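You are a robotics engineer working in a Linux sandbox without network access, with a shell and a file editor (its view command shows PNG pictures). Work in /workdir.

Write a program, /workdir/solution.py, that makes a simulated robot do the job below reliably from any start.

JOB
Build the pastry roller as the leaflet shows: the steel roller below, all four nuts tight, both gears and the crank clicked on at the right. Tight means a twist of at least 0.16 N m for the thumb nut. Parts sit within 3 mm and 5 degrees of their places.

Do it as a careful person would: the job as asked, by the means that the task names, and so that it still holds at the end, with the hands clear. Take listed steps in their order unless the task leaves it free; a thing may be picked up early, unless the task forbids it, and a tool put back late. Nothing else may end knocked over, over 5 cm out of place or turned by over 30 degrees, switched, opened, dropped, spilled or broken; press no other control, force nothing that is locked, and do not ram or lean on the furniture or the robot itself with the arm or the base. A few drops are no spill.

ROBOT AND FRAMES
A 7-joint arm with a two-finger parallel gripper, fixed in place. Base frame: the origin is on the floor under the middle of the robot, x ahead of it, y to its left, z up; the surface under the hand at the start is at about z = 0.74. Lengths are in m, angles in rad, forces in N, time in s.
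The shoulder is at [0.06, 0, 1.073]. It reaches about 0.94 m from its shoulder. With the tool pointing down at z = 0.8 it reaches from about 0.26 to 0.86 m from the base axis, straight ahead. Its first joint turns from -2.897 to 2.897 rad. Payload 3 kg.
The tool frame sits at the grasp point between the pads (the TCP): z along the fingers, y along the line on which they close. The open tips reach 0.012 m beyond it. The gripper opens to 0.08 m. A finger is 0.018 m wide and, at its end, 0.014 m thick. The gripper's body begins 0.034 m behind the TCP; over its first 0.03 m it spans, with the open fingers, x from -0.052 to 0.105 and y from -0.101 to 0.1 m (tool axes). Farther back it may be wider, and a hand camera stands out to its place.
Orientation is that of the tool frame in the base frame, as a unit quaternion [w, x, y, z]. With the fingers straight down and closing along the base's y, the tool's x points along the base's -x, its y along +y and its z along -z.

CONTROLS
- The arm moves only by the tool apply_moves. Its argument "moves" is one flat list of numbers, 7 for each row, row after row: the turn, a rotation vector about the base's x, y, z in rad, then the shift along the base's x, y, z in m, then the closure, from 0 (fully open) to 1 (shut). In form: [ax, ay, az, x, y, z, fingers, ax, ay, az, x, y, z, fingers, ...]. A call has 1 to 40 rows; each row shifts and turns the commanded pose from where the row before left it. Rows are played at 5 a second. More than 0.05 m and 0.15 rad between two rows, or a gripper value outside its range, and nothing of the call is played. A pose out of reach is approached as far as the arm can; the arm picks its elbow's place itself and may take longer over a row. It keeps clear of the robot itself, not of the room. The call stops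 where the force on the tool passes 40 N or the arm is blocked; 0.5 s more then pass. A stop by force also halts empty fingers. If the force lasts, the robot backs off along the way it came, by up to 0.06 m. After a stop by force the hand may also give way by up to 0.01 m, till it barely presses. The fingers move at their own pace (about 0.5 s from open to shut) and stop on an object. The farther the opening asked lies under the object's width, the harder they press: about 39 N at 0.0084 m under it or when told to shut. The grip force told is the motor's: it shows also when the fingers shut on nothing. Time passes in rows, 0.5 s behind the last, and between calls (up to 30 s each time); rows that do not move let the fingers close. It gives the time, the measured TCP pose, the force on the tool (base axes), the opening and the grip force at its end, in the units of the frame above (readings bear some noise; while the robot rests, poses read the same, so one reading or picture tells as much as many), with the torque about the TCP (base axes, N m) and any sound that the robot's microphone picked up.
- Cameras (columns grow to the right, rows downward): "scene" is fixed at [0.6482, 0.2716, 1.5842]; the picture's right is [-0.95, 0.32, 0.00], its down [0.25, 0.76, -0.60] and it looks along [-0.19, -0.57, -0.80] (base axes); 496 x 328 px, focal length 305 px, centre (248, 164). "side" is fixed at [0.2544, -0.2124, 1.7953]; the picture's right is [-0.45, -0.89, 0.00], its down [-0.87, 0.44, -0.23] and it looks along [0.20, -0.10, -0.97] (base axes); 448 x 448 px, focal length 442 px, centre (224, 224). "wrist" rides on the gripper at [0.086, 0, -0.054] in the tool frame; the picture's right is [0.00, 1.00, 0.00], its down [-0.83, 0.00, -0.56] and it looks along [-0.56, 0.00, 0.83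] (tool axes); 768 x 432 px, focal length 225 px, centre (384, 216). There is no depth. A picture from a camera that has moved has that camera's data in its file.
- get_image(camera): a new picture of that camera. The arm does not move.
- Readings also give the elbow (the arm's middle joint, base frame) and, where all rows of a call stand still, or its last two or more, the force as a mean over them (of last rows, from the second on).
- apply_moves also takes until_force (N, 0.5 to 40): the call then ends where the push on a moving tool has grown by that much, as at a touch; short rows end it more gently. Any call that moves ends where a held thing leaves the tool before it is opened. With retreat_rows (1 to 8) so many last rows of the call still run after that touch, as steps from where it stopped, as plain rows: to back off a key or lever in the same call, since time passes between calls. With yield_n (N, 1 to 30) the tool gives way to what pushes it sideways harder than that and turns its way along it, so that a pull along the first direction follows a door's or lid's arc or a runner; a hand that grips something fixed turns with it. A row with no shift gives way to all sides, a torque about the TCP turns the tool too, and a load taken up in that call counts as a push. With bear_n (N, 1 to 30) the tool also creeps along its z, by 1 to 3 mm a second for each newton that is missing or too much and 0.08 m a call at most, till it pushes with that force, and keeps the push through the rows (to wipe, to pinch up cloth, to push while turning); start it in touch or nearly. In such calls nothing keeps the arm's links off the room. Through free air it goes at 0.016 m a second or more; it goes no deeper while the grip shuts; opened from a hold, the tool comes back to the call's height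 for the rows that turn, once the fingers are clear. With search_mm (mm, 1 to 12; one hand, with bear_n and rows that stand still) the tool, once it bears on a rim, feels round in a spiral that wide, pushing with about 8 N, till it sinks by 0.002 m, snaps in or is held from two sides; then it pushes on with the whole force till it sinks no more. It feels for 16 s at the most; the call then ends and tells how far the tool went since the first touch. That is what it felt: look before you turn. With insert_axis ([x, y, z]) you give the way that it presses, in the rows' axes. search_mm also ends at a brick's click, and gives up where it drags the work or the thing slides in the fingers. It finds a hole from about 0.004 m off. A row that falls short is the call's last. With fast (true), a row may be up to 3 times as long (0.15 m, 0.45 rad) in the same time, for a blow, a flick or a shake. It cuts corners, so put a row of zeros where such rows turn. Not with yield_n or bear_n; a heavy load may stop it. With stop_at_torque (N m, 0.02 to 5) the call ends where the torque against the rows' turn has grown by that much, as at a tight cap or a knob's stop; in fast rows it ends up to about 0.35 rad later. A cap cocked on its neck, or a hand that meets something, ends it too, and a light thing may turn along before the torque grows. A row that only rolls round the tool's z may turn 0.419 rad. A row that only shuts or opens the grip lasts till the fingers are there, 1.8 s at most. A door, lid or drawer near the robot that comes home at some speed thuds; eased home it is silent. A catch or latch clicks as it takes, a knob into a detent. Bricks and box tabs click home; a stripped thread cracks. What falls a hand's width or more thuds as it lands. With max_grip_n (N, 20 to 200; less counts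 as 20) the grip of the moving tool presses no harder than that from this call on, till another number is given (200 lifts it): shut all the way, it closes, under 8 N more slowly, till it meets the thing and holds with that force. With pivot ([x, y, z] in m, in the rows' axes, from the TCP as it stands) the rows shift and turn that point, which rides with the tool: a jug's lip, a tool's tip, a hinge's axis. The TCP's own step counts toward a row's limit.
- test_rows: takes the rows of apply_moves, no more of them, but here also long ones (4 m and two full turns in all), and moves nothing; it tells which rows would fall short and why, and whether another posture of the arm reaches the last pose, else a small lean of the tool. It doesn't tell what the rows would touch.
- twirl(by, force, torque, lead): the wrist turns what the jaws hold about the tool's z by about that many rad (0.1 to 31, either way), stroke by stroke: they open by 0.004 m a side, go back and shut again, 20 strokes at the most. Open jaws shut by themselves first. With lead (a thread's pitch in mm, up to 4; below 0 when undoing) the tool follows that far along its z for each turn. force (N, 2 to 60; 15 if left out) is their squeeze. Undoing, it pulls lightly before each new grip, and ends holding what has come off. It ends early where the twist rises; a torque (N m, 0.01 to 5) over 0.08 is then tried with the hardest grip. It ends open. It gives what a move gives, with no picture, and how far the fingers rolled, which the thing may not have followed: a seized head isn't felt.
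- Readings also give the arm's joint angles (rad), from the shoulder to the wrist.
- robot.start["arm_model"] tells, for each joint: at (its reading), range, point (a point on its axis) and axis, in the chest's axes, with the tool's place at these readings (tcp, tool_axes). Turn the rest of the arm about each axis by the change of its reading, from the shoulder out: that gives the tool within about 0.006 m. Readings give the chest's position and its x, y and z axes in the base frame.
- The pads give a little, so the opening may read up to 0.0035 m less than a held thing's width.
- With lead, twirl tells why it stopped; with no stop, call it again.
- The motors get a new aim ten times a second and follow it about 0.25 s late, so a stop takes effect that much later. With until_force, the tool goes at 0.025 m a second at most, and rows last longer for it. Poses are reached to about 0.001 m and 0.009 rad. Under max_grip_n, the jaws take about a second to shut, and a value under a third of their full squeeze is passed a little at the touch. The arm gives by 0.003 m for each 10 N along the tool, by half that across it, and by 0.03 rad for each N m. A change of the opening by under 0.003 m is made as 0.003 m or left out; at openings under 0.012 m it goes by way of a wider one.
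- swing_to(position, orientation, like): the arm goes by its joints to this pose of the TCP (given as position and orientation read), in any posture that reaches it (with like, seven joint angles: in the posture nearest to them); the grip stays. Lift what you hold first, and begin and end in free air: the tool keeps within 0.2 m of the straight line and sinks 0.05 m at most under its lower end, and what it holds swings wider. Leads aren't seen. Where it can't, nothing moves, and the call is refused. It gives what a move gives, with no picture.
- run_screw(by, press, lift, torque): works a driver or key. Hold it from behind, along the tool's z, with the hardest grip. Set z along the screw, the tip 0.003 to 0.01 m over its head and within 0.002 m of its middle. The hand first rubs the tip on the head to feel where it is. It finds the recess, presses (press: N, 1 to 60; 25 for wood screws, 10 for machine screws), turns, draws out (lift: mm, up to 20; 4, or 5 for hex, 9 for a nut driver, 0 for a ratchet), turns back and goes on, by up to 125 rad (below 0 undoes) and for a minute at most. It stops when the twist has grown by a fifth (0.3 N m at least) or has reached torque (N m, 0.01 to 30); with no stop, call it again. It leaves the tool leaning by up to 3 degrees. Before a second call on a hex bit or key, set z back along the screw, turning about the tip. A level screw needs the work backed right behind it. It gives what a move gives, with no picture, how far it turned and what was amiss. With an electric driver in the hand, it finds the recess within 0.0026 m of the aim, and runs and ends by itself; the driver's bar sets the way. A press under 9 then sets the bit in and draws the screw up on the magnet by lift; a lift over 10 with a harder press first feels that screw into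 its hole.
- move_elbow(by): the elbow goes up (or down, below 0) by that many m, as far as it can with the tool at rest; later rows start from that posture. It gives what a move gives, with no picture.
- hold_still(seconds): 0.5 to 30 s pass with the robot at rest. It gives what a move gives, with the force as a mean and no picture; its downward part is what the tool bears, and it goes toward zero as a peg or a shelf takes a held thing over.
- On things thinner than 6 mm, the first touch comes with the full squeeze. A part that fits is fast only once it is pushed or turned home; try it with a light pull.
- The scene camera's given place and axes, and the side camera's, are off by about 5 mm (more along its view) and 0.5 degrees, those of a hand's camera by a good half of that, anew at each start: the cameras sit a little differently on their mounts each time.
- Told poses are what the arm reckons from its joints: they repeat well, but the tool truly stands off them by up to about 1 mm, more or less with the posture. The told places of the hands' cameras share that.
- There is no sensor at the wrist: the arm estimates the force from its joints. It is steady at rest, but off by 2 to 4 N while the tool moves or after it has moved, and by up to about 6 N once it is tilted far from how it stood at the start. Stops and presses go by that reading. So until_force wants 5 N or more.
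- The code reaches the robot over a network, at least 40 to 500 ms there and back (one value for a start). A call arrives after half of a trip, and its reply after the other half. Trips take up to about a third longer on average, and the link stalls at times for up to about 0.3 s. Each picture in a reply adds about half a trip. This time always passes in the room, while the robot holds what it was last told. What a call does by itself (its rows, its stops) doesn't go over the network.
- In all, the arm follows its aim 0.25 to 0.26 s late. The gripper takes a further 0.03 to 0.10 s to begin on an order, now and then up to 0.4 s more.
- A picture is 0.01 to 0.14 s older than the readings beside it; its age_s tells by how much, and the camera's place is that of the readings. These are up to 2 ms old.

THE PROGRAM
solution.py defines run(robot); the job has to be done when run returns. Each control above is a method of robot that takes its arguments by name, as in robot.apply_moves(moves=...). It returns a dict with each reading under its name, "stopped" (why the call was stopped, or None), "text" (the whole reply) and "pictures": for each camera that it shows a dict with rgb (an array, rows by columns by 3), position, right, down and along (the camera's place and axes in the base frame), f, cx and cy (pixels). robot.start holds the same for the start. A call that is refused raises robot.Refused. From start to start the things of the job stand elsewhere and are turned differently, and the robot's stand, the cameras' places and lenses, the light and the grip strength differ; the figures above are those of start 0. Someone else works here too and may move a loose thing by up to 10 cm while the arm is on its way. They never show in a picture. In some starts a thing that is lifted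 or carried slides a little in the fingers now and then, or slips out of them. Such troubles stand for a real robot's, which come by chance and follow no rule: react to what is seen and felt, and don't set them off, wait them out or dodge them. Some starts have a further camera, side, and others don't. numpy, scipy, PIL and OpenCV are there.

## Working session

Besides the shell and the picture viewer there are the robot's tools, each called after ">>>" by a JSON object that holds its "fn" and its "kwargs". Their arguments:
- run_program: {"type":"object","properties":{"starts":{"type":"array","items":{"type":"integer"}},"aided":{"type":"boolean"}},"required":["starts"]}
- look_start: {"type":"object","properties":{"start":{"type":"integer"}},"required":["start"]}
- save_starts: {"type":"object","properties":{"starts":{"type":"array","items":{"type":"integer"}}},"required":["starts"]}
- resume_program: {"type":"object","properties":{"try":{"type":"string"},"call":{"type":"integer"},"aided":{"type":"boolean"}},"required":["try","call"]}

Start 0 reads:
t: 0.0
position: [0.0955, -0.4453, 1.095]
orientation: [0.0, 0.0, 1.0, 0.0]
force: [0.0, 0.0, 0.0]
torque: [0.0, 0.0, 0.0]
width: 0.08
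finger_force: 0.1
joint angles: [-1.461, -0.323, -0.028, 2.354, -0.009, 1.11, -1.484]
elbow: [0.0551, 0.0221, 1.399]
chest position: [0.0001, 0.0001, 1.073]
chest axes: [[1.0, -0.0002, 0.0], [0.0002, 1.0, 0.0], [0.0, 0.0, 1.0]]
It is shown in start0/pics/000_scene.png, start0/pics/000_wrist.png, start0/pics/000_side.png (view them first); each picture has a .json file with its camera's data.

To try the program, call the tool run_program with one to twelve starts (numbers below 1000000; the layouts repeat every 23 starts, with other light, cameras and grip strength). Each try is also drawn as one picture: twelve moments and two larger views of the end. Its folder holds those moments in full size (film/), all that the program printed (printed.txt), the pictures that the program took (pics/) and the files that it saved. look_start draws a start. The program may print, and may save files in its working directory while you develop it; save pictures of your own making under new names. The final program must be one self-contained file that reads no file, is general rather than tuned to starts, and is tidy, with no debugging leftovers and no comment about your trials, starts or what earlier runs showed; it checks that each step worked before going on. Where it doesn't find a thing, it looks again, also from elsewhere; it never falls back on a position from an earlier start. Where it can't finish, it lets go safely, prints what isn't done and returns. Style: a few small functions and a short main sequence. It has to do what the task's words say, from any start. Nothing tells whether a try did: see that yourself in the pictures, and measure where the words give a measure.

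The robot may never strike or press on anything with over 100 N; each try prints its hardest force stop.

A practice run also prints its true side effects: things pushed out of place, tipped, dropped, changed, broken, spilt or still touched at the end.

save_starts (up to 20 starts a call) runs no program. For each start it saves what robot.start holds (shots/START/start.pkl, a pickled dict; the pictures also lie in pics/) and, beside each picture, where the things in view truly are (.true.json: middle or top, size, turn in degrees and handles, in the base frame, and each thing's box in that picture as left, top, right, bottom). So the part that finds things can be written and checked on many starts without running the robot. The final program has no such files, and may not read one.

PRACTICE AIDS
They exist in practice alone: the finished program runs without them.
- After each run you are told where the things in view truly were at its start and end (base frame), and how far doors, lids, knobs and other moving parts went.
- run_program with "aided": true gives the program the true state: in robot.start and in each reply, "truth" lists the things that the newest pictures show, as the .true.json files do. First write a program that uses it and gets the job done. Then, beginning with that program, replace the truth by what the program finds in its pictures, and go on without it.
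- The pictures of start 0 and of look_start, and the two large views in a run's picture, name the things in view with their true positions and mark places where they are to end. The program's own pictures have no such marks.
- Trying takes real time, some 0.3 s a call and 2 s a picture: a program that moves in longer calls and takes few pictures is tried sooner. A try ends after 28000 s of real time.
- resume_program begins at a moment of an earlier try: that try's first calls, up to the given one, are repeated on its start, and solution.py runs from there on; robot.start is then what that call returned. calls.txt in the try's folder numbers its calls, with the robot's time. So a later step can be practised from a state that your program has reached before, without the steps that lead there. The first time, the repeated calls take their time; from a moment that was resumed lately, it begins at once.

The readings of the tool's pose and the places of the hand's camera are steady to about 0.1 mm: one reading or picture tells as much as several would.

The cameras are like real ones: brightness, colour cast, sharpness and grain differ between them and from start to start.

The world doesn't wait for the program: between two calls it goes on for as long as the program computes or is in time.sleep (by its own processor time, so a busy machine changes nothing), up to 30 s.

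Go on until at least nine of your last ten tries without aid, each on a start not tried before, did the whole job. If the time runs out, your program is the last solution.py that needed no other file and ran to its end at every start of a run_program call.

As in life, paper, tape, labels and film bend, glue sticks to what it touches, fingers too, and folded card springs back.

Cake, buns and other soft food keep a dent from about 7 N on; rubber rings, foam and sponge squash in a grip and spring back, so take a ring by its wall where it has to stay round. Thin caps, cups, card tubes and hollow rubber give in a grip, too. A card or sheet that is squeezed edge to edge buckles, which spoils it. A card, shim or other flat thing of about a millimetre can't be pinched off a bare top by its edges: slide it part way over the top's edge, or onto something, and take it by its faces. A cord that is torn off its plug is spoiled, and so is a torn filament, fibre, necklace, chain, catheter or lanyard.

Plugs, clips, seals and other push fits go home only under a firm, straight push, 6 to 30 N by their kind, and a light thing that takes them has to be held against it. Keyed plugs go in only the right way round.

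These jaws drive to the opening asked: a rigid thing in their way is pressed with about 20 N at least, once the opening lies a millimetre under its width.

```bash
cd /workdir; ls -laR . | head -50; cat start0/pics/*.json; nproc; free -g; python3 -c "import numpy, scipy, cv2, PIL; print(numpy.__version__, scipy.__version__, cv2.__version__, PIL.__version__)"; python3 --version
```

```text
.:
total 16
drwxr-xr-x  4 agent agent 4096 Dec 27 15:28 .
drwxr-xr-x 22 root  root  4096 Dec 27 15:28 ..
drwxr-xr-x  2 agent agent 4096 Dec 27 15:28 pics
drwxr-xr-x  3 agent agent 4096 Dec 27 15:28 start0

./pics:
total 8
drwxr-xr-x 2 agent agent 4096 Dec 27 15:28 .
drwxr-xr-x 4 agent agent 4096 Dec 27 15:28 ..

./start0:
total 12
drwxr-xr-x 3 agent agent 4096 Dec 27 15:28 .
drwxr-xr-x 4 agent agent 4096 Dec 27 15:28 ..
drwxr-xr-x 2 agent agent 4096 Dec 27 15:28 pics

./start0/pics:
total 1008
drwxr-xr-x 2 agent agent   4096 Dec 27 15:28 .
drwxr-xr-x 3 agent agent   4096 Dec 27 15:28 ..
-rw-r--r-- 1 agent agent    196 Jan  1  1970 000_scene.json
-rw-r--r-- 1 agent agent 258025 Jan  1  1970 000_scene.png
-rw-r--r-- 1 agent agent    199 Jan  1  1970 000_side.json
-rw-r--r-- 1 agent agent 330612 Jan  1  1970 000_side.png
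-rw-r--r-- 1 agent agent    197 Jan  1  1970 000_wrist.json
-rw-r--r-- 1 agent agent 420000 Jan  1  1970 000_wrist.png
{"position": [0.6482, 0.2716, 1.5842], "right": [-0.9486, 0.3165, 0.0], "down": [0.2532, 0.7588, -0.6001], "along": [-0.19, -0.5693, -0.7999], "f": 305.4, "cx": 248.0, "cy": 164.0, "age_s": 0.047}{"position": [0.2544, -0.2124, 1.7953], "right": [-0.4499, -0.8931, 0.0], "down": [-0.8699, 0.4383, -0.2264], "along": [0.2022, -0.1019, -0.974], "f": 441.8, "cx": 224.0, "cy": 224.0, "age_s": 0.027}{"position": [0.0092, -0.4454, 1.1505], "right": [-0.0005, 1.0, 0.0011], "down": [0.8273, -0.0001, 0.5618], "along": [0.5618, 0.0013, -0.8273], "f": 225.4, "cx": 384.0, "cy": 216.0, "age_s": 0.031}2
               total        used        free      shared  buff/cache   available
Mem:               3           0           3           0           0           3
Swap:              0           0           0
2.3.5 1.16.1 4.12.0 12.3.0
Python 3.13.15
```

View /workdir/start0/pics/000_scene.png

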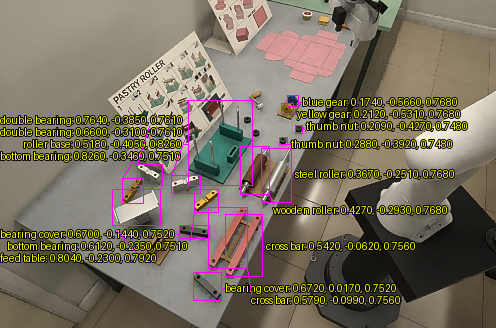

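View /workdir/start0/pics/000_wrist.png

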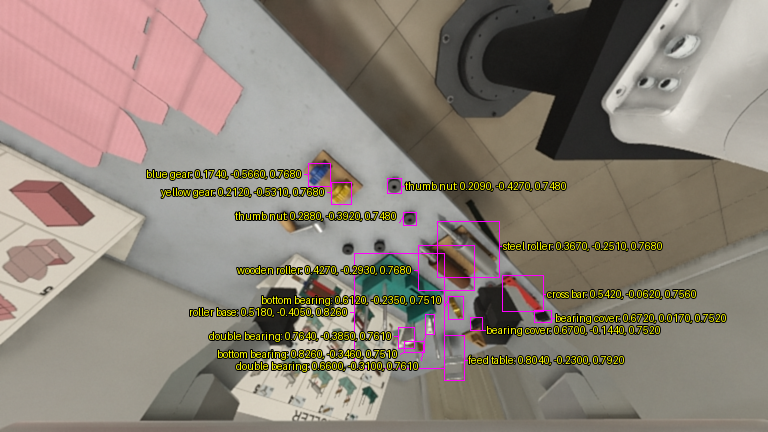

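View /workdir/start0/pics/000_side.png

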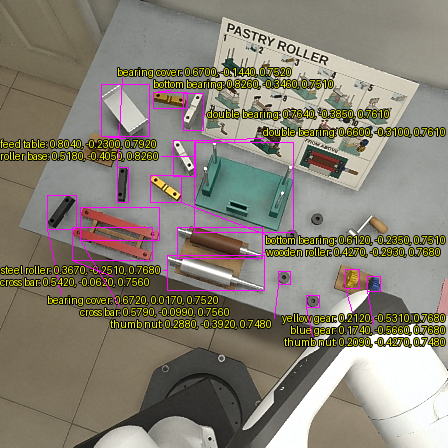

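>>> {"fn": "save_starts", "kwargs": {"starts": [0,1,2,3,4,5,6,7,8,9,10,11,12,13,14,15,16,17,18,19]}}

```text
shots/0: start.pkl, pics/000_scene.true.json, pics/000_wrist.true.json, pics/000_side.true.json
shots/1: start.pkl, pics/000_scene.true.json, pics/000_wrist.true.json, pics/000_side.true.json
shots/2: start.pkl, pics/000_scene.true.json, pics/000_wrist.true.json, pics/000_side.true.json
shots/3: start.pkl, pics/000_scene.true.json, pics/000_wrist.true.json, pics/000_side.true.json
shots/4: start.pkl, pics/000_scene.true.json, pics/000_wrist.true.json, pics/000_side.true.json
shots/5: start.pkl, pics/000_scene.true.json, pics/000_wrist.true.json, pics/000_side.true.json
shots/6: start.pkl, pics/000_scene.true.json, pics/000_wrist.true.json, pics/000_side.true.json
shots/7: start.pkl, pics/000_scene.true.json, pics/000_wrist.true.json, pics/000_side.true.json
shots/8: start.pkl, pics/000_scene.true.json, pics/000_wrist.true.json, pics/000_side.true.json
shots/9: start.pkl, pics/000_scene.true.json, pics/000_wrist.true.json, pics/000_side.true.json
shots/10: start.pkl, pics/000_scene.true.json, pics/000_wrist.true.json, pics/000_side.true.json
shots/11: start.pkl, pics/000_scene.true.json, pics/000_wrist.true.json, pics/000_side.true.json
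shots/12: start.pkl, pics/000_scene.true.json, pics/000_wrist.true.json, pics/000_side.true.json
shots/13: start.pkl, pics/000_scene.true.json, pics/000_wrist.true.json, pics/000_side.true.json
shots/14: start.pkl, pics/000_scene.true.json, pics/000_wrist.true.json, pics/000_side.true.json
shots/15: start.pkl, pics/000_scene.true.json, pics/000_wrist.true.json, pics/000_side.true.json
shots/16: start.pkl, pics/000_scene.true.json, pics/000_wrist.true.json, pics/000_side.true.json
shots/17: start.pkl, pics/000_scene.true.json, pics/000_wrist.true.json, pics/000_side.true.json
shots/18: start.pkl, pics/000_scene.true.json, pics/000_wrist.true.json, pics/000_side.true.json
shots/19: start.pkl, pics/000_scene.true.json, pics/000_wrist.true.json, pics/000_side.true.json
```

>>> {"fn": "look_start", "kwargs": {"start": 1}}

```text
t: 0.0
position: [0.1369, 0.4635, 1.0716]
orientation: [0.0, 0.0, 1.0, 0.0]
force: [0.0, 0.0, 0.0]
torque: [0.0, 0.0, 0.0]
width: 0.0801
finger_force: 0.0
joint angles: [1.372, -0.23, 0.033, 2.327, 0.009, 1.045, 1.4]
elbow: [0.0589, 0.0079, 1.399]
chest position: [0.0, -0.0001, 1.0729]
chest axes: [[1.0, 0.0, 0.0], [0.0, 1.0, 0.0], [0.0, 0.0, 1.0]]
pictures: runs/002_start1/pics/000_scene.png, runs/002_start1/pics/000_wrist.png, runs/002_start1/pics/000_side.png
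```

```bash
cd /workdir; ls -R shots/0 runs; cat shots/0/pics/000_side.true.json; echo; python3 -c "
import pickle
s=pickle.load(open('shots/0/start.pkl','rb'))
for k,v in s.items():
    if k=='pictures':
        for c,p in v.items(): print(c,{a:(b if a!='rgb' else b.shape) for a,b in p.items()})
    else: print(k,v)
"
```

```text
runs:
002_start1

runs/002_start1:
pics

runs/002_start1/pics:
000_scene.json
000_scene.png
000_side.json
000_side.png
000_wrist.json
000_wrist.png

shots/0:
pics
start.pkl

shots/0/pics:
000_scene.json
000_scene.png
000_scene.true.json
000_side.json
000_side.png
000_side.true.json
000_wrist.json
000_wrist.png
000_wrist.true.json
{"time_s": 0.0, "things": [{"name": "roller base", "centre": [0.518, -0.405, 0.826], "size": [0.216, 0.138, 0.173], "yaw": -135.0, "tilt": 0, "foot_top_z": [0.74, 0.913], "box": [194, 142, 293, 232]}, {"name": "bottom bearing", "centre": [0.612, -0.235, 0.751], "size": [0.016, 0.084, 0.022], "yaw": -64.0, "tilt": 0, "foot_top_z": [0.74, 0.762], "box": [150, 175, 181, 202]}, {"name": "bottom bearing", "centre": [0.826, -0.346, 0.751], "size": [0.016, 0.084, 0.022], "yaw": 141.0, "tilt": 0, "foot_top_z": [0.74, 0.762], "box": [153, 92, 187, 108]}, {"name": "double bearing", "centre": [0.66, -0.31, 0.761], "size": [0.016, 0.084, 0.042], "yaw": -87.0, "tilt": 0, "foot_top_z": [0.74, 0.781], "box": [173, 140, 195, 176]}, {"name": "double bearing", "centre": [0.764, -0.385, 0.761], "size": [0.016, 0.084, 0.042], "yaw": -140.0, "tilt": 0, "foot_top_z": [0.74, 0.781], "box": [183, 93, 203, 130]}, {"name": "bearing cover", "centre": [0.67, -0.144, 0.752], "size": [0.016, 0.084, 0.024], "yaw": -119.0, "tilt": 0, "foot_top_z": [0.74, 0.764], "box": [117, 167, 128, 202]}, {"name": "bearing cover", "centre": [0.672, 0.017, 0.752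], "size": [0.016, 0.084, 0.024], "yaw": -148.0, "tilt": 0, "foot_top_z": [0.74, 0.764], "box": [47, 195, 76, 229]}, {"name": "steel roller", "centre": [0.367, -0.251, 0.768], "size": [0.04, 0.04, 0.233], "yaw": 136.0, "tilt": 90, "foot_top_z": [0.747, 0.789], "box": [167, 255, 264, 290]}, {"name": "wooden roller", "centre": [0.427, -0.293, 0.768], "size": [0.04, 0.04, 0.209], "yaw": 136.0, "tilt": 90, "foot_top_z": [0.747, 0.789], "box": [177, 227, 262, 258]}, {"name": "feed table", "centre": [0.804, -0.23, 0.792], "size": [0.116, 0.054, 0.104], "yaw": 11.0, "tilt": 0, "foot_top_z": [0.74, 0.844], "box": [101, 84, 149, 136]}, {"name": "cross bar", "centre": [0.542, -0.062, 0.756], "size": [0.196, 0.02, 0.008], "yaw": -135.0, "tilt": 0, "foot_top_z": [0.752, 0.76], "box": [72, 227, 152, 260]}, {"name": "cross bar", "centre": [0.579, -0.099, 0.756], "size": [0.196, 0.02, 0.008], "yaw": -135.0, "tilt": 0, "foot_top_z": [0.752, 0.76], "box": [80, 207, 159, 240]}, {"name": "yellow gear", "centre": [0.212, -0.531, 0.768], "size": [0.041, 0.041, 0.02], "yaw": 133.0, "tilt": 90, "foot_top_z": [0.747, 0.79], "box": [345, 269, 359, 288]}, {"name": "blue gear", "centre": [0.174, -0.566, 0.768], "size": [0.041, 0.041, 0.02], "yaw": 133.0, "tilt": 90, "foot_top_z": [0.747, 0.79], "box": [367, 276, 380, 291]}, {"name": "thumb nut", "centre": [0.288, -0.392, 0.748], "size": [0.028, 0.028, 0.017], "yaw": 125.0, "tilt": 0, "foot_top_z": [0.74, 0.757], "box": [278, 271, 290, 284]}, {"name": "thumb nut", "centre": [0.209, -0.427, 0.748], "size": [0.028, 0.028, 0.017], "yaw": -31.0, "tilt": 0, "foot_top_z": [0.74, 0.757], "box": [306, 295, 319, 307]}]}
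stopped None
text t: 0.0
position: [0.0955, -0.4453, 1.095]
orientation: [0.0, 0.0, 1.0, 0.0]
force: [0.0, 0.0, 0.0]
torque: [0.0, 0.0, 0.0]
width: 0.08
finger_force: 0.1
joint angles: [-1.461, -0.323, -0.028, 2.354, -0.009, 1.11, -1.484]
elbow: [0.0551, 0.0221, 1.399]
chest position: [0.0001, 0.0001, 1.073]
chest axes: [[1.0, -0.0002, 0.0], [0.0002, 1.0, 0.0], [0.0, 0.0, 1.0]]
t 0.0
position [0.0955, -0.4453, 1.095]
orientation [0.0, 0.0, 1.0, 0.0]
force [0.0, 0.0, 0.0]
torque [0.0, 0.0, 0.0]
width 0.08
finger_force 0.1
joint angles [-1.461, -0.323, -0.028, 2.354, -0.009, 1.11, -1.484]
elbow [0.0551, 0.0221, 1.399]
chest position [0.0001, 0.0001, 1.073]
chest axes [[1.0, -0.0002, 0.0], [0.0002, 1.0, 0.0], [0.0, 0.0, 1.0]]
scene {'position': array([0.6482, 0.2716, 1.5842]), 'right': array([-0.9486,  0.3165,  0.    ]), 'down': array([ 0.2532,  0.7588, -0.6001]), 'along': array([-0.19  , -0.5693, -0.7999]), 'f': 305.4, 'cx': 248.0, 'cy': 164.0, 'age_s': 0.047, 'rgb': (328, 496, 3)}
wrist {'position': array([ 0.0092, -0.4454,  1.1505]), 'right': array([-5.0e-04,  1.0e+00,  1.1e-03]), 'down': array([ 8.273e-01, -1.000e-04,  5.618e-01]), 'along': array([ 0.5618,  0.0013, -0.8273]), 'f': 225.4, 'cx': 384.0, 'cy': 216.0, 'age_s': 0.031, 'rgb': (432, 768, 3)}
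side {'position': array([ 0.2544, -0.2124,  1.7953]), 'right': array([-0.4499, -0.8931,  0.    ]), 'down': array([-0.8699,  0.4383, -0.2264]), 'along': array([ 0.2022, -0.1019, -0.974 ]), 'f': 441.8, 'cx': 224.0, 'cy': 224.0, 'age_s': 0.027, 'rgb': (448, 448, 3)}
arm_model {'at': [-1.46171, -0.32306, -0.02723, 2.3548, -0.0096, 1.10968, -1.48301], 'range': [[-2.86234, 2.86234], [-1.72788, 1.72788], [-2.86234, 2.86234], [0.10472, 3.03687], [-2.86234, 2.86234], [-0.57596, 3.12414], [-3.64774, 2.07694]], 'point': [[0.06, 0.0, 0.0], [0.06, 0.0, 0.0], [0.0491, 0.0997, 0.2996], [0.0554, 0.0218, 0.3258], [0.0879, -0.3575, 0.2289], [0.0879, -0.3575, 0.2289], [0.0956, -0.4451, 0.1219]], 'axis': [[0.0, 0.0, 1.0], [0.9941, 0.1089, 0.0], [-0.0346, 0.3156, 0.9483], [0.9965, 0.0832, 0.0086], [0.0784, -0.8922, -0.4449], [0.9962, 0.0874, 0.0001], [0.0001, -0.0001, -1.0]], 'slides': [False, False, False, False, False, False, False], 'tcp': [0.0956, -0.4452, 0.0219], 'tool_axes': [[-1.0, 0.0002, -0.0001], [0.0002, 1.0, -0.0001], [0.0001, -0.0001, -1.0]]}
```

View /workdir/runs/002_start1/pics/000_side.png

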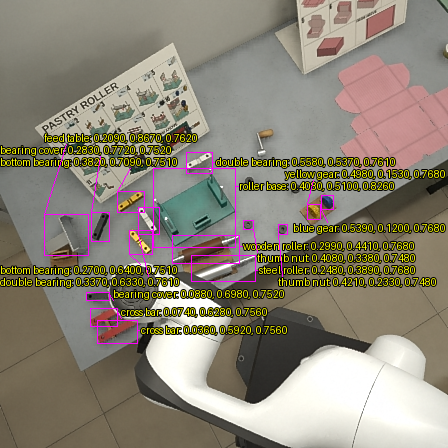

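View /workdir/runs/002_start1/pics/000_scene.png

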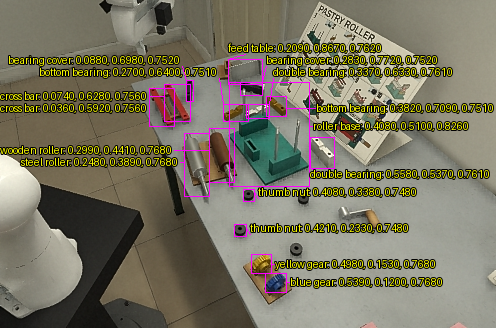

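```bash
cd /workdir; mkdir -p tmp; cat > tmp/mont.py <<'E'
import pickle, numpy as np, cv2, json, glob
for cam in ['scene','side','wrist']:
    ims=[]
    for i in range(20):
        s=pickle.load(open(f'shots/{i}/start.pkl','rb'))
        p=s['pictures'].get(cam)
        im=p['rgb'].copy(); 
        if cam=='scene': print(i,s['position'],s['chest position'],{c:(q['rgb'].shape,q['f']) for c,q in s['pictures'].items()})
        im=cv2.resize(im,{'scene':(496,328),'side':(448,448),'wrist':(512,288)}[cam])
        cv2.putText(im,str(i),(5,25),0,0.8,(255,0,0),2)
        ims.append(im)
    for h in range(2):
        sub=ims[h*12:h*12+12]
        sub+= [np.zeros_like(ims[0])]*(-len(sub)%4)
        m=np.vstack([np.hstack(sub[r:r+4]) for r in range(0,len(sub),4)])
        cv2.imwrite(f'tmp/m_{cam}{h}.png',m[...,::-1])
E
python3 tmp/mont.py
python3 - <<'E'
import json,glob,numpy as np
for i in range(20):
    T={}
    for f in glob.glob(f'/workdir/shots/{i}/pics/*.true.json'):
        for t in json.load(open(f))['things']:
            T[(t['name'],tuple(t['centre']))]=t
    b=[t for t in T.values() if t['name']=='roller base'][0]
    a=np.radians(b['yaw']);R=np.array([[np.cos(a),np.sin(a)],[-np.sin(a),np.cos(a)]])
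    print('START',i,b['centre'],b['yaw'],b['size'],len(T), set(k[0] for k in T)-{'roller base','bottom bearing','double bearing','bearing cover','steel roller','wooden roller','feed table','cross bar','yellow gear','blue gear','thumb nut'})
    if i<5:
      for k,t in sorted(T.items()):
        print('   ',t['name'],np.round(R@(np.array(t['centre'][:2])-b['centre'][:2]),3),t['centre'][2],t['size'],(t['yaw']-b['yaw']+180)%360-180,t['tilt'],round(np.hypot(*t['centre'][:2]),2))
E
```

```text
0 [0.0955, -0.4453, 1.095] [0.0001, 0.0001, 1.073] {'scene': ((328, 496, 3), 305.4), 'wrist': ((432, 768, 3), 225.4), 'side': ((448, 448, 3), 441.8)}
1 [0.1369, 0.4635, 1.0716] [0.0, -0.0001, 1.0729] {'scene': ((328, 496, 3), 382.5), 'wrist': ((432, 768, 3), 225.4), 'side': ((448, 448, 3), 368.3)}
2 [0.5046, 0.1546, 1.0205] [0.0, -0.0, 1.0731] {'scene': ((328, 496, 3), 392.9), 'wrist': ((432, 768, 3), 225.4), 'side': ((448, 448, 3), 548.2)}
3 [0.4072, -0.2002, 0.9939] [-0.0001, 0.0001, 1.0729] {'scene': ((328, 496, 3), 341.7), 'wrist': ((432, 768, 3), 225.4), 'side': ((448, 448, 3), 573.6)}
4 [0.3927, 0.1189, 1.0836] [0.0001, -0.0001, 1.073] {'scene': ((328, 496, 3), 330.6), 'wrist': ((432, 768, 3), 225.4), 'side': ((448, 448, 3), 364.2)}
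5 [0.4617, 0.2118, 1.0512] [0.0002, 0.0001, 1.0729] {'scene': ((328, 496, 3), 404.0), 'wrist': ((432, 768, 3), 225.4), 'side': ((448, 448, 3), 406.1)}
6 [0.4539, 0.0269, 1.0708] [-0.0001, -0.0001, 1.0729] {'scene': ((328, 496, 3), 334.3), 'wrist': ((432, 768, 3), 225.4), 'side': ((448, 448, 3), 591.3)}
7 [0.3372, 0.4141, 1.082] [-0.0002, 0.0002, 1.0729] {'scene': ((328, 496, 3), 362.1), 'wrist': ((432, 768, 3), 225.4), 'side': ((448, 448, 3), 412.3)}
8 [0.1571, 0.3659, 1.0099] [-0.0002, 0.0001, 1.073] {'scene': ((328, 496, 3), 450.6), 'wrist': ((432, 768, 3), 225.4), 'side': ((448, 448, 3), 473.1)}
9 [0.237, 0.3419, 1.024] [0.0001, 0.0001, 1.0729] {'scene': ((328, 496, 3), 417.8), 'wrist': ((432, 768, 3), 225.4), 'side': ((448, 448, 3), 569.1)}
10 [0.3745, -0.2065, 1.023] [0.0, -0.0001, 1.0729] {'scene': ((328, 496, 3), 324.4), 'wrist': ((432, 768, 3), 225.4), 'side': ((448, 448, 3), 372.6)}
11 [0.4484, -0.236, 1.0545] [0.0, -0.0001, 1.0731] {'scene': ((328, 496, 3), 382.0), 'wrist': ((432, 768, 3), 225.4), 'side': ((448, 448, 3), 411.5)}
12 [0.0618, 0.3814, 0.9961] [-0.0001, -0.0, 1.073] {'scene': ((328, 496, 3), 374.4), 'wrist': ((432, 768, 3), 225.4), 'side': ((448, 448, 3), 453.7)}
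13 [0.1646, 0.4012, 1.0549] [-0.0, 0.0, 1.073] {'scene': ((328, 496, 3), 450.6), 'wrist': ((432, 768, 3), 225.4), 'side': ((448, 448, 3), 430.4)}
14 [0.0098, 0.4147, 1.0863] [-0.0, -0.0, 1.073] {'scene': ((328, 496, 3), 450.6), 'wrist': ((432, 768, 3), 225.4), 'side': ((448, 448, 3), 377.8)}
15 [0.1551, 0.4913, 1.0695] [-0.0001, -0.0, 1.073] {'scene': ((328, 496, 3), 350.3), 'wrist': ((432, 768, 3), 225.4), 'side': ((448, 448, 3), 518.9)}
16 [0.3927, 0.1189, 1.0762] [-0.0001, -0.0, 1.0729] {'scene': ((328, 496, 3), 305.7), 'wrist': ((432, 768, 3), 225.4), 'side': ((448, 448, 3), 375.7)}
17 [0.3767, 0.0394, 1.0691] [0.0, -0.0001, 1.0727] {'scene': ((328, 496, 3), 450.6), 'wrist': ((432, 768, 3), 225.4), 'side': ((448, 448, 3), 380.0)}
18 [0.3237, 0.3613, 1.0866] [0.0, 0.0, 1.073] {'scene': ((328, 496, 3), 450.6), 'wrist': ((432, 768, 3), 225.4), 'side': ((448, 448, 3), 398.5)}
19 [0.103, 0.375, 1.0306] [-0.0, 0.0001, 1.073] {'scene': ((328, 496, 3), 341.8), 'wrist': ((432, 768, 3), 225.4), 'side': ((448, 448, 3), 532.0)}
START 0 [0.518, -0.405, 0.826] -135.0 [0.216, 0.138, 0.173] 16 set()
    bearing cover [-0.292 -0.077] 0.752 [0.016, 0.084, 0.024] 16.0 0 0.69
    bearing cover [-0.407 -0.19 ] 0.752 [0.016, 0.084, 0.024] -13.0 0 0.67
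    blue gear [ 0.357 -0.129] 0.768 [0.041, 0.041, 0.02] -92.0 90 0.59
    bottom bearing [-0.187 -0.054] 0.751 [0.016, 0.084, 0.022] 71.0 0 0.66
    bottom bearing [-0.26   0.176] 0.751 [0.016, 0.084, 0.022] -84.0 0 0.9
    cross bar [-0.26  -0.226] 0.756 [0.196, 0.02, 0.008] 0.0 0 0.55
    cross bar [-0.26  -0.173] 0.756 [0.196, 0.02, 0.008] 0.0 0 0.59
    double bearing [-0.168  0.033] 0.761 [0.016, 0.084, 0.042] 48.0 0 0.73
    double bearing [-0.188  0.16 ] 0.761 [0.016, 0.084, 0.042] -5.0 0 0.86
    feed table [-0.326  0.078] 0.792 [0.116, 0.054, 0.104] 146.0 0 0.84
    roller base [0. 0.] 0.826 [0.216, 0.138, 0.173] 0.0 0 0.66
    steel roller [-0.002 -0.216] 0.768 [0.04, 0.04, 0.233] -89.0 90 0.44
    thumb nut [ 0.234 -0.203] 0.748 [0.028, 0.028, 0.017] 104.0 0 0.48
    thumb nut [ 0.153 -0.172] 0.748 [0.028, 0.028, 0.017] -100.0 0 0.49
    wooden roller [-0.015 -0.144] 0.768 [0.04, 0.04, 0.209] -89.0 90 0.52
    yellow gear [ 0.305 -0.127] 0.768 [0.041, 0.041, 0.02] -92.0 90 0.57
START 1 [0.408, 0.51, 0.826] -44.0 [0.216, 0.138, 0.173] 16 set()
    bearing cover [-0.361 -0.087] 0.752 [0.016, 0.084, 0.024] -115.0 0 0.7
    bearing cover [-0.272  0.102] 0.752 [0.016, 0.084, 0.024] 130.0 0 0.82
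    blue gear [ 0.365 -0.19 ] 0.768 [0.041, 0.041, 0.02] -86.0 90 0.55
    bottom bearing [-0.19  -0.002] 0.751 [0.016, 0.084, 0.022] 12.0 0 0.69
    bottom bearing [-0.157  0.125] 0.751 [0.016, 0.084, 0.022] 96.0 0 0.81
    cross bar [-0.325 -0.199] 0.756 [0.196, 0.02, 0.008] -3.0 0 0.59
    cross bar [-0.322 -0.147] 0.756 [0.196, 0.02, 0.008] -3.0 0 0.63
    double bearing [-0.137  0.039] 0.761 [0.016, 0.084, 0.042] 4.0 0 0.72
    double bearing [0.089 0.124] 0.761 [0.016, 0.084, 0.042] 88.0 0 0.77
    feed table [-0.391  0.119] 0.762 [0.116, 0.054, 0.104] -93.0 81 0.89
    roller base [0. 0.] 0.826 [0.216, 0.138, 0.173] 0.0 0 0.65
    steel roller [-0.031 -0.198] 0.768 [0.04, 0.04, 0.233] -100.0 90 0.46
    thumb nut [ 0.119 -0.124] 0.748 [0.028, 0.028, 0.017] 80.0 0 0.53
    thumb nut [ 0.202 -0.19 ] 0.748 [0.028, 0.028, 0.017] -157.0 0 0.48
    wooden roller [-0.03  -0.125] 0.768 [0.04, 0.04, 0.209] -100.0 90 0.53
    yellow gear [ 0.313 -0.194] 0.768 [0.041, 0.041, 0.02] -86.0 90 0.52
START 2 [0.502, 0.13, 0.826] -90.0 [0.216, 0.138, 0.173] 16 set()
    bearing cover [-0.431 -0.155] 0.752 [0.016, 0.084, 0.024] -178.0 0 0.66
    bearing cover [-0.27  -0.017] 0.752 [0.016, 0.084, 0.024] 9.0 0 0.63
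    blue gear [ 0.373 -0.157] 0.768 [0.041, 0.041, 0.02] -90.0 90 0.42
    bottom bearing [-0.191  0.042] 0.751 [0.016, 0.084, 0.022] -90.0 0 0.63
    bottom bearing [-0.314  0.085] 0.751 [0.016, 0.084, 0.022] 97.0 0 0.74
    cross bar [-0.254 -0.204] 0.756 [0.196, 0.02, 0.008] -7.0 0 0.49
    cross bar [-0.248 -0.153] 0.756 [0.196, 0.02, 0.008] -7.0 0 0.51
    double bearing [-0.053  0.126] 0.761 [0.016, 0.084, 0.042] -87.0 0 0.65
    double bearing [-0.247  0.199] 0.761 [0.016, 0.084, 0.042] -121.0 0 0.8
    feed table [-0.428 -0.106] 0.77 [0.116, 0.054, 0.104] 159.0 57 0.68
    roller base [0. 0.] 0.826 [0.216, 0.138, 0.173] 0.0 0 0.52
    steel roller [ 0.006 -0.186] 0.768 [0.04, 0.04, 0.233] -88.0 90 0.34
    thumb nut [ 0.161 -0.132] 0.748 [0.028, 0.028, 0.017] -153.0 0 0.37
    thumb nut [ 0.221 -0.057] 0.748 [0.028, 0.028, 0.017] -172.0 0 0.45
    wooden roller [-0.009 -0.114] 0.768 [0.04, 0.04, 0.209] -88.0 90 0.41
    yellow gear [ 0.321 -0.157] 0.768 [0.041, 0.041, 0.02] -90.0 90 0.39
START 3 [0.464, -0.452, 0.826] -139.0 [0.216, 0.138, 0.173] 16 set()
    bearing cover [-0.125  0.139] 0.752 [0.016, 0.084, 0.024] 112.0 0 0.8
    bearing cover [-0.293  0.004] 0.752 [0.016, 0.084, 0.024] 22.0 0 0.74
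    blue gear [ 0.354 -0.16 ] 0.768 [0.041, 0.041, 0.02] -95.0 90 0.57
    bottom bearing [-0.144 -0.187] 0.751 [0.016, 0.084, 0.022] 6.0 0 0.5
    bottom bearing [-0.223 -0.087] 0.751 [0.016, 0.084, 0.022] -24.0 0 0.62
    cross bar [-0.284 -0.235] 0.756 [0.196, 0.02, 0.008] 9.0 0 0.53
    cross bar [-0.292 -0.183] 0.756 [0.196, 0.02, 0.008] 9.0 0 0.58
    double bearing [-0.179  0.017] 0.761 [0.016, 0.084, 0.042] -38.0 0 0.7
    double bearing [-0.247  0.11 ] 0.761 [0.016, 0.084, 0.042] -60.0 0 0.81
    feed table [-0.409  0.141] 0.792 [0.116, 0.054, 0.104] -152.0 0 0.91
    roller base [0. 0.] 0.826 [0.216, 0.138, 0.173] 0.0 0 0.65
    steel roller [ 0.012 -0.188] 0.768 [0.04, 0.04, 0.233] -86.0 90 0.46
    thumb nut [ 0.233 -0.205] 0.748 [0.028, 0.028, 0.017] 41.0 0 0.48
    thumb nut [ 0.206 -0.135] 0.748 [0.028, 0.028, 0.017] 169.0 0 0.53
    wooden roller [-0.005 -0.117] 0.768 [0.04, 0.04, 0.209] -86.0 90 0.53
    yellow gear [ 0.302 -0.155] 0.768 [0.041, 0.041, 0.02] -95.0 90 0.55
START 4 [0.638, 0.254, 0.826] -136.0 [0.216, 0.138, 0.173] 16 set()
    bearing cover [-0.171 -0.516] 0.752 [0.016, 0.084, 0.024] -60.0 0 0.85
    bearing cover [-0.02  -0.232] 0.752 [0.016, 0.084, 0.024] 111.0 0 0.66
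    blue gear [0.14 0.29] 0.768 [0.041, 0.041, 0.02] -2.0 90 0.74
    bottom bearing [ 0.06  -0.322] 0.751 [0.016, 0.084, 0.022] -164.0 0 0.58
    bottom bearing [-0.026 -0.135] 0.751 [0.016, 0.084, 0.022] -17.0 0 0.67
    cross bar [ 0.247 -0.357] 0.756 [0.196, 0.02, 0.008] 88.0 0 0.4
    cross bar [ 0.195 -0.355] 0.756 [0.196, 0.02, 0.008] 88.0 0 0.45
    double bearing [ 0.113 -0.34 ] 0.761 [0.016, 0.084, 0.042] -6.0 0 0.53
    double bearing [-0.053 -0.401] 0.761 [0.016, 0.084, 0.042] -38.0 0 0.7
    feed table [ 0.102 -0.471] 0.792 [0.116, 0.054, 0.104] -46.0 0 0.57
    roller base [0. 0.] 0.826 [0.216, 0.138, 0.173] 0.0 0 0.69
    steel roller [ 0.233 -0.086] 0.768 [0.04, 0.04, 0.233] 1.0 90 0.44
    thumb nut [0.236 0.078] 0.748 [0.028, 0.028, 0.017] -69.0 0 0.52
    thumb nut [0.219 0.194] 0.748 [0.028, 0.028, 0.017] -62.0 0 0.62
    wooden roller [ 0.16  -0.099] 0.768 [0.04, 0.04, 0.209] 1.0 90 0.5
    yellow gear [0.138 0.238] 0.768 [0.041, 0.041, 0.02] -2.0 90 0.7
START 5 [0.679, 0.069, 0.826] -92.0 [0.216, 0.138, 0.173] 16 set()
START 6 [0.628, -0.2, 0.826] -74.0 [0.216, 0.138, 0.173] 16 set()
START 7 [0.617, 0.405, 0.826] -24.0 [0.216, 0.138, 0.173] 16 set()
START 8 [0.345, 0.588, 0.826] -1.0 [0.216, 0.138, 0.173] 16 set()
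START 9 [0.333, 0.449, 0.826] 129.0 [0.216, 0.138, 0.173] 16 set()
START 10 [0.752, -0.128, 0.826] -87.0 [0.216, 0.138, 0.173] 16 set()
START 11 [0.654, -0.032, 0.826] -87.0 [0.216, 0.138, 0.173] 16 set()
START 12 [0.384, 0.384, 0.826] 134.0 [0.216, 0.138, 0.173] 16 set()
START 13 [0.475, 0.305, 0.826] -45.0 [0.216, 0.138, 0.173] 16 set()
START 14 [0.404, 0.447, 0.826] -45.0 [0.216, 0.138, 0.173] 16 set()
START 15 [0.411, 0.641, 0.826] -1.0 [0.216, 0.138, 0.173] 16 set()
START 16 [0.461, 0.454, 0.826] -49.0 [0.216, 0.138, 0.173] 16 set()
START 17 [0.665, -0.069, 0.826] -81.0 [0.216, 0.138, 0.173] 16 set()
START 18 [0.404, 0.484, 0.826] 136.0 [0.216, 0.138, 0.173] 16 set()
START 19 [0.313, 0.473, 0.826] -50.0 [0.216, 0.138, 0.173] 16 set()
```

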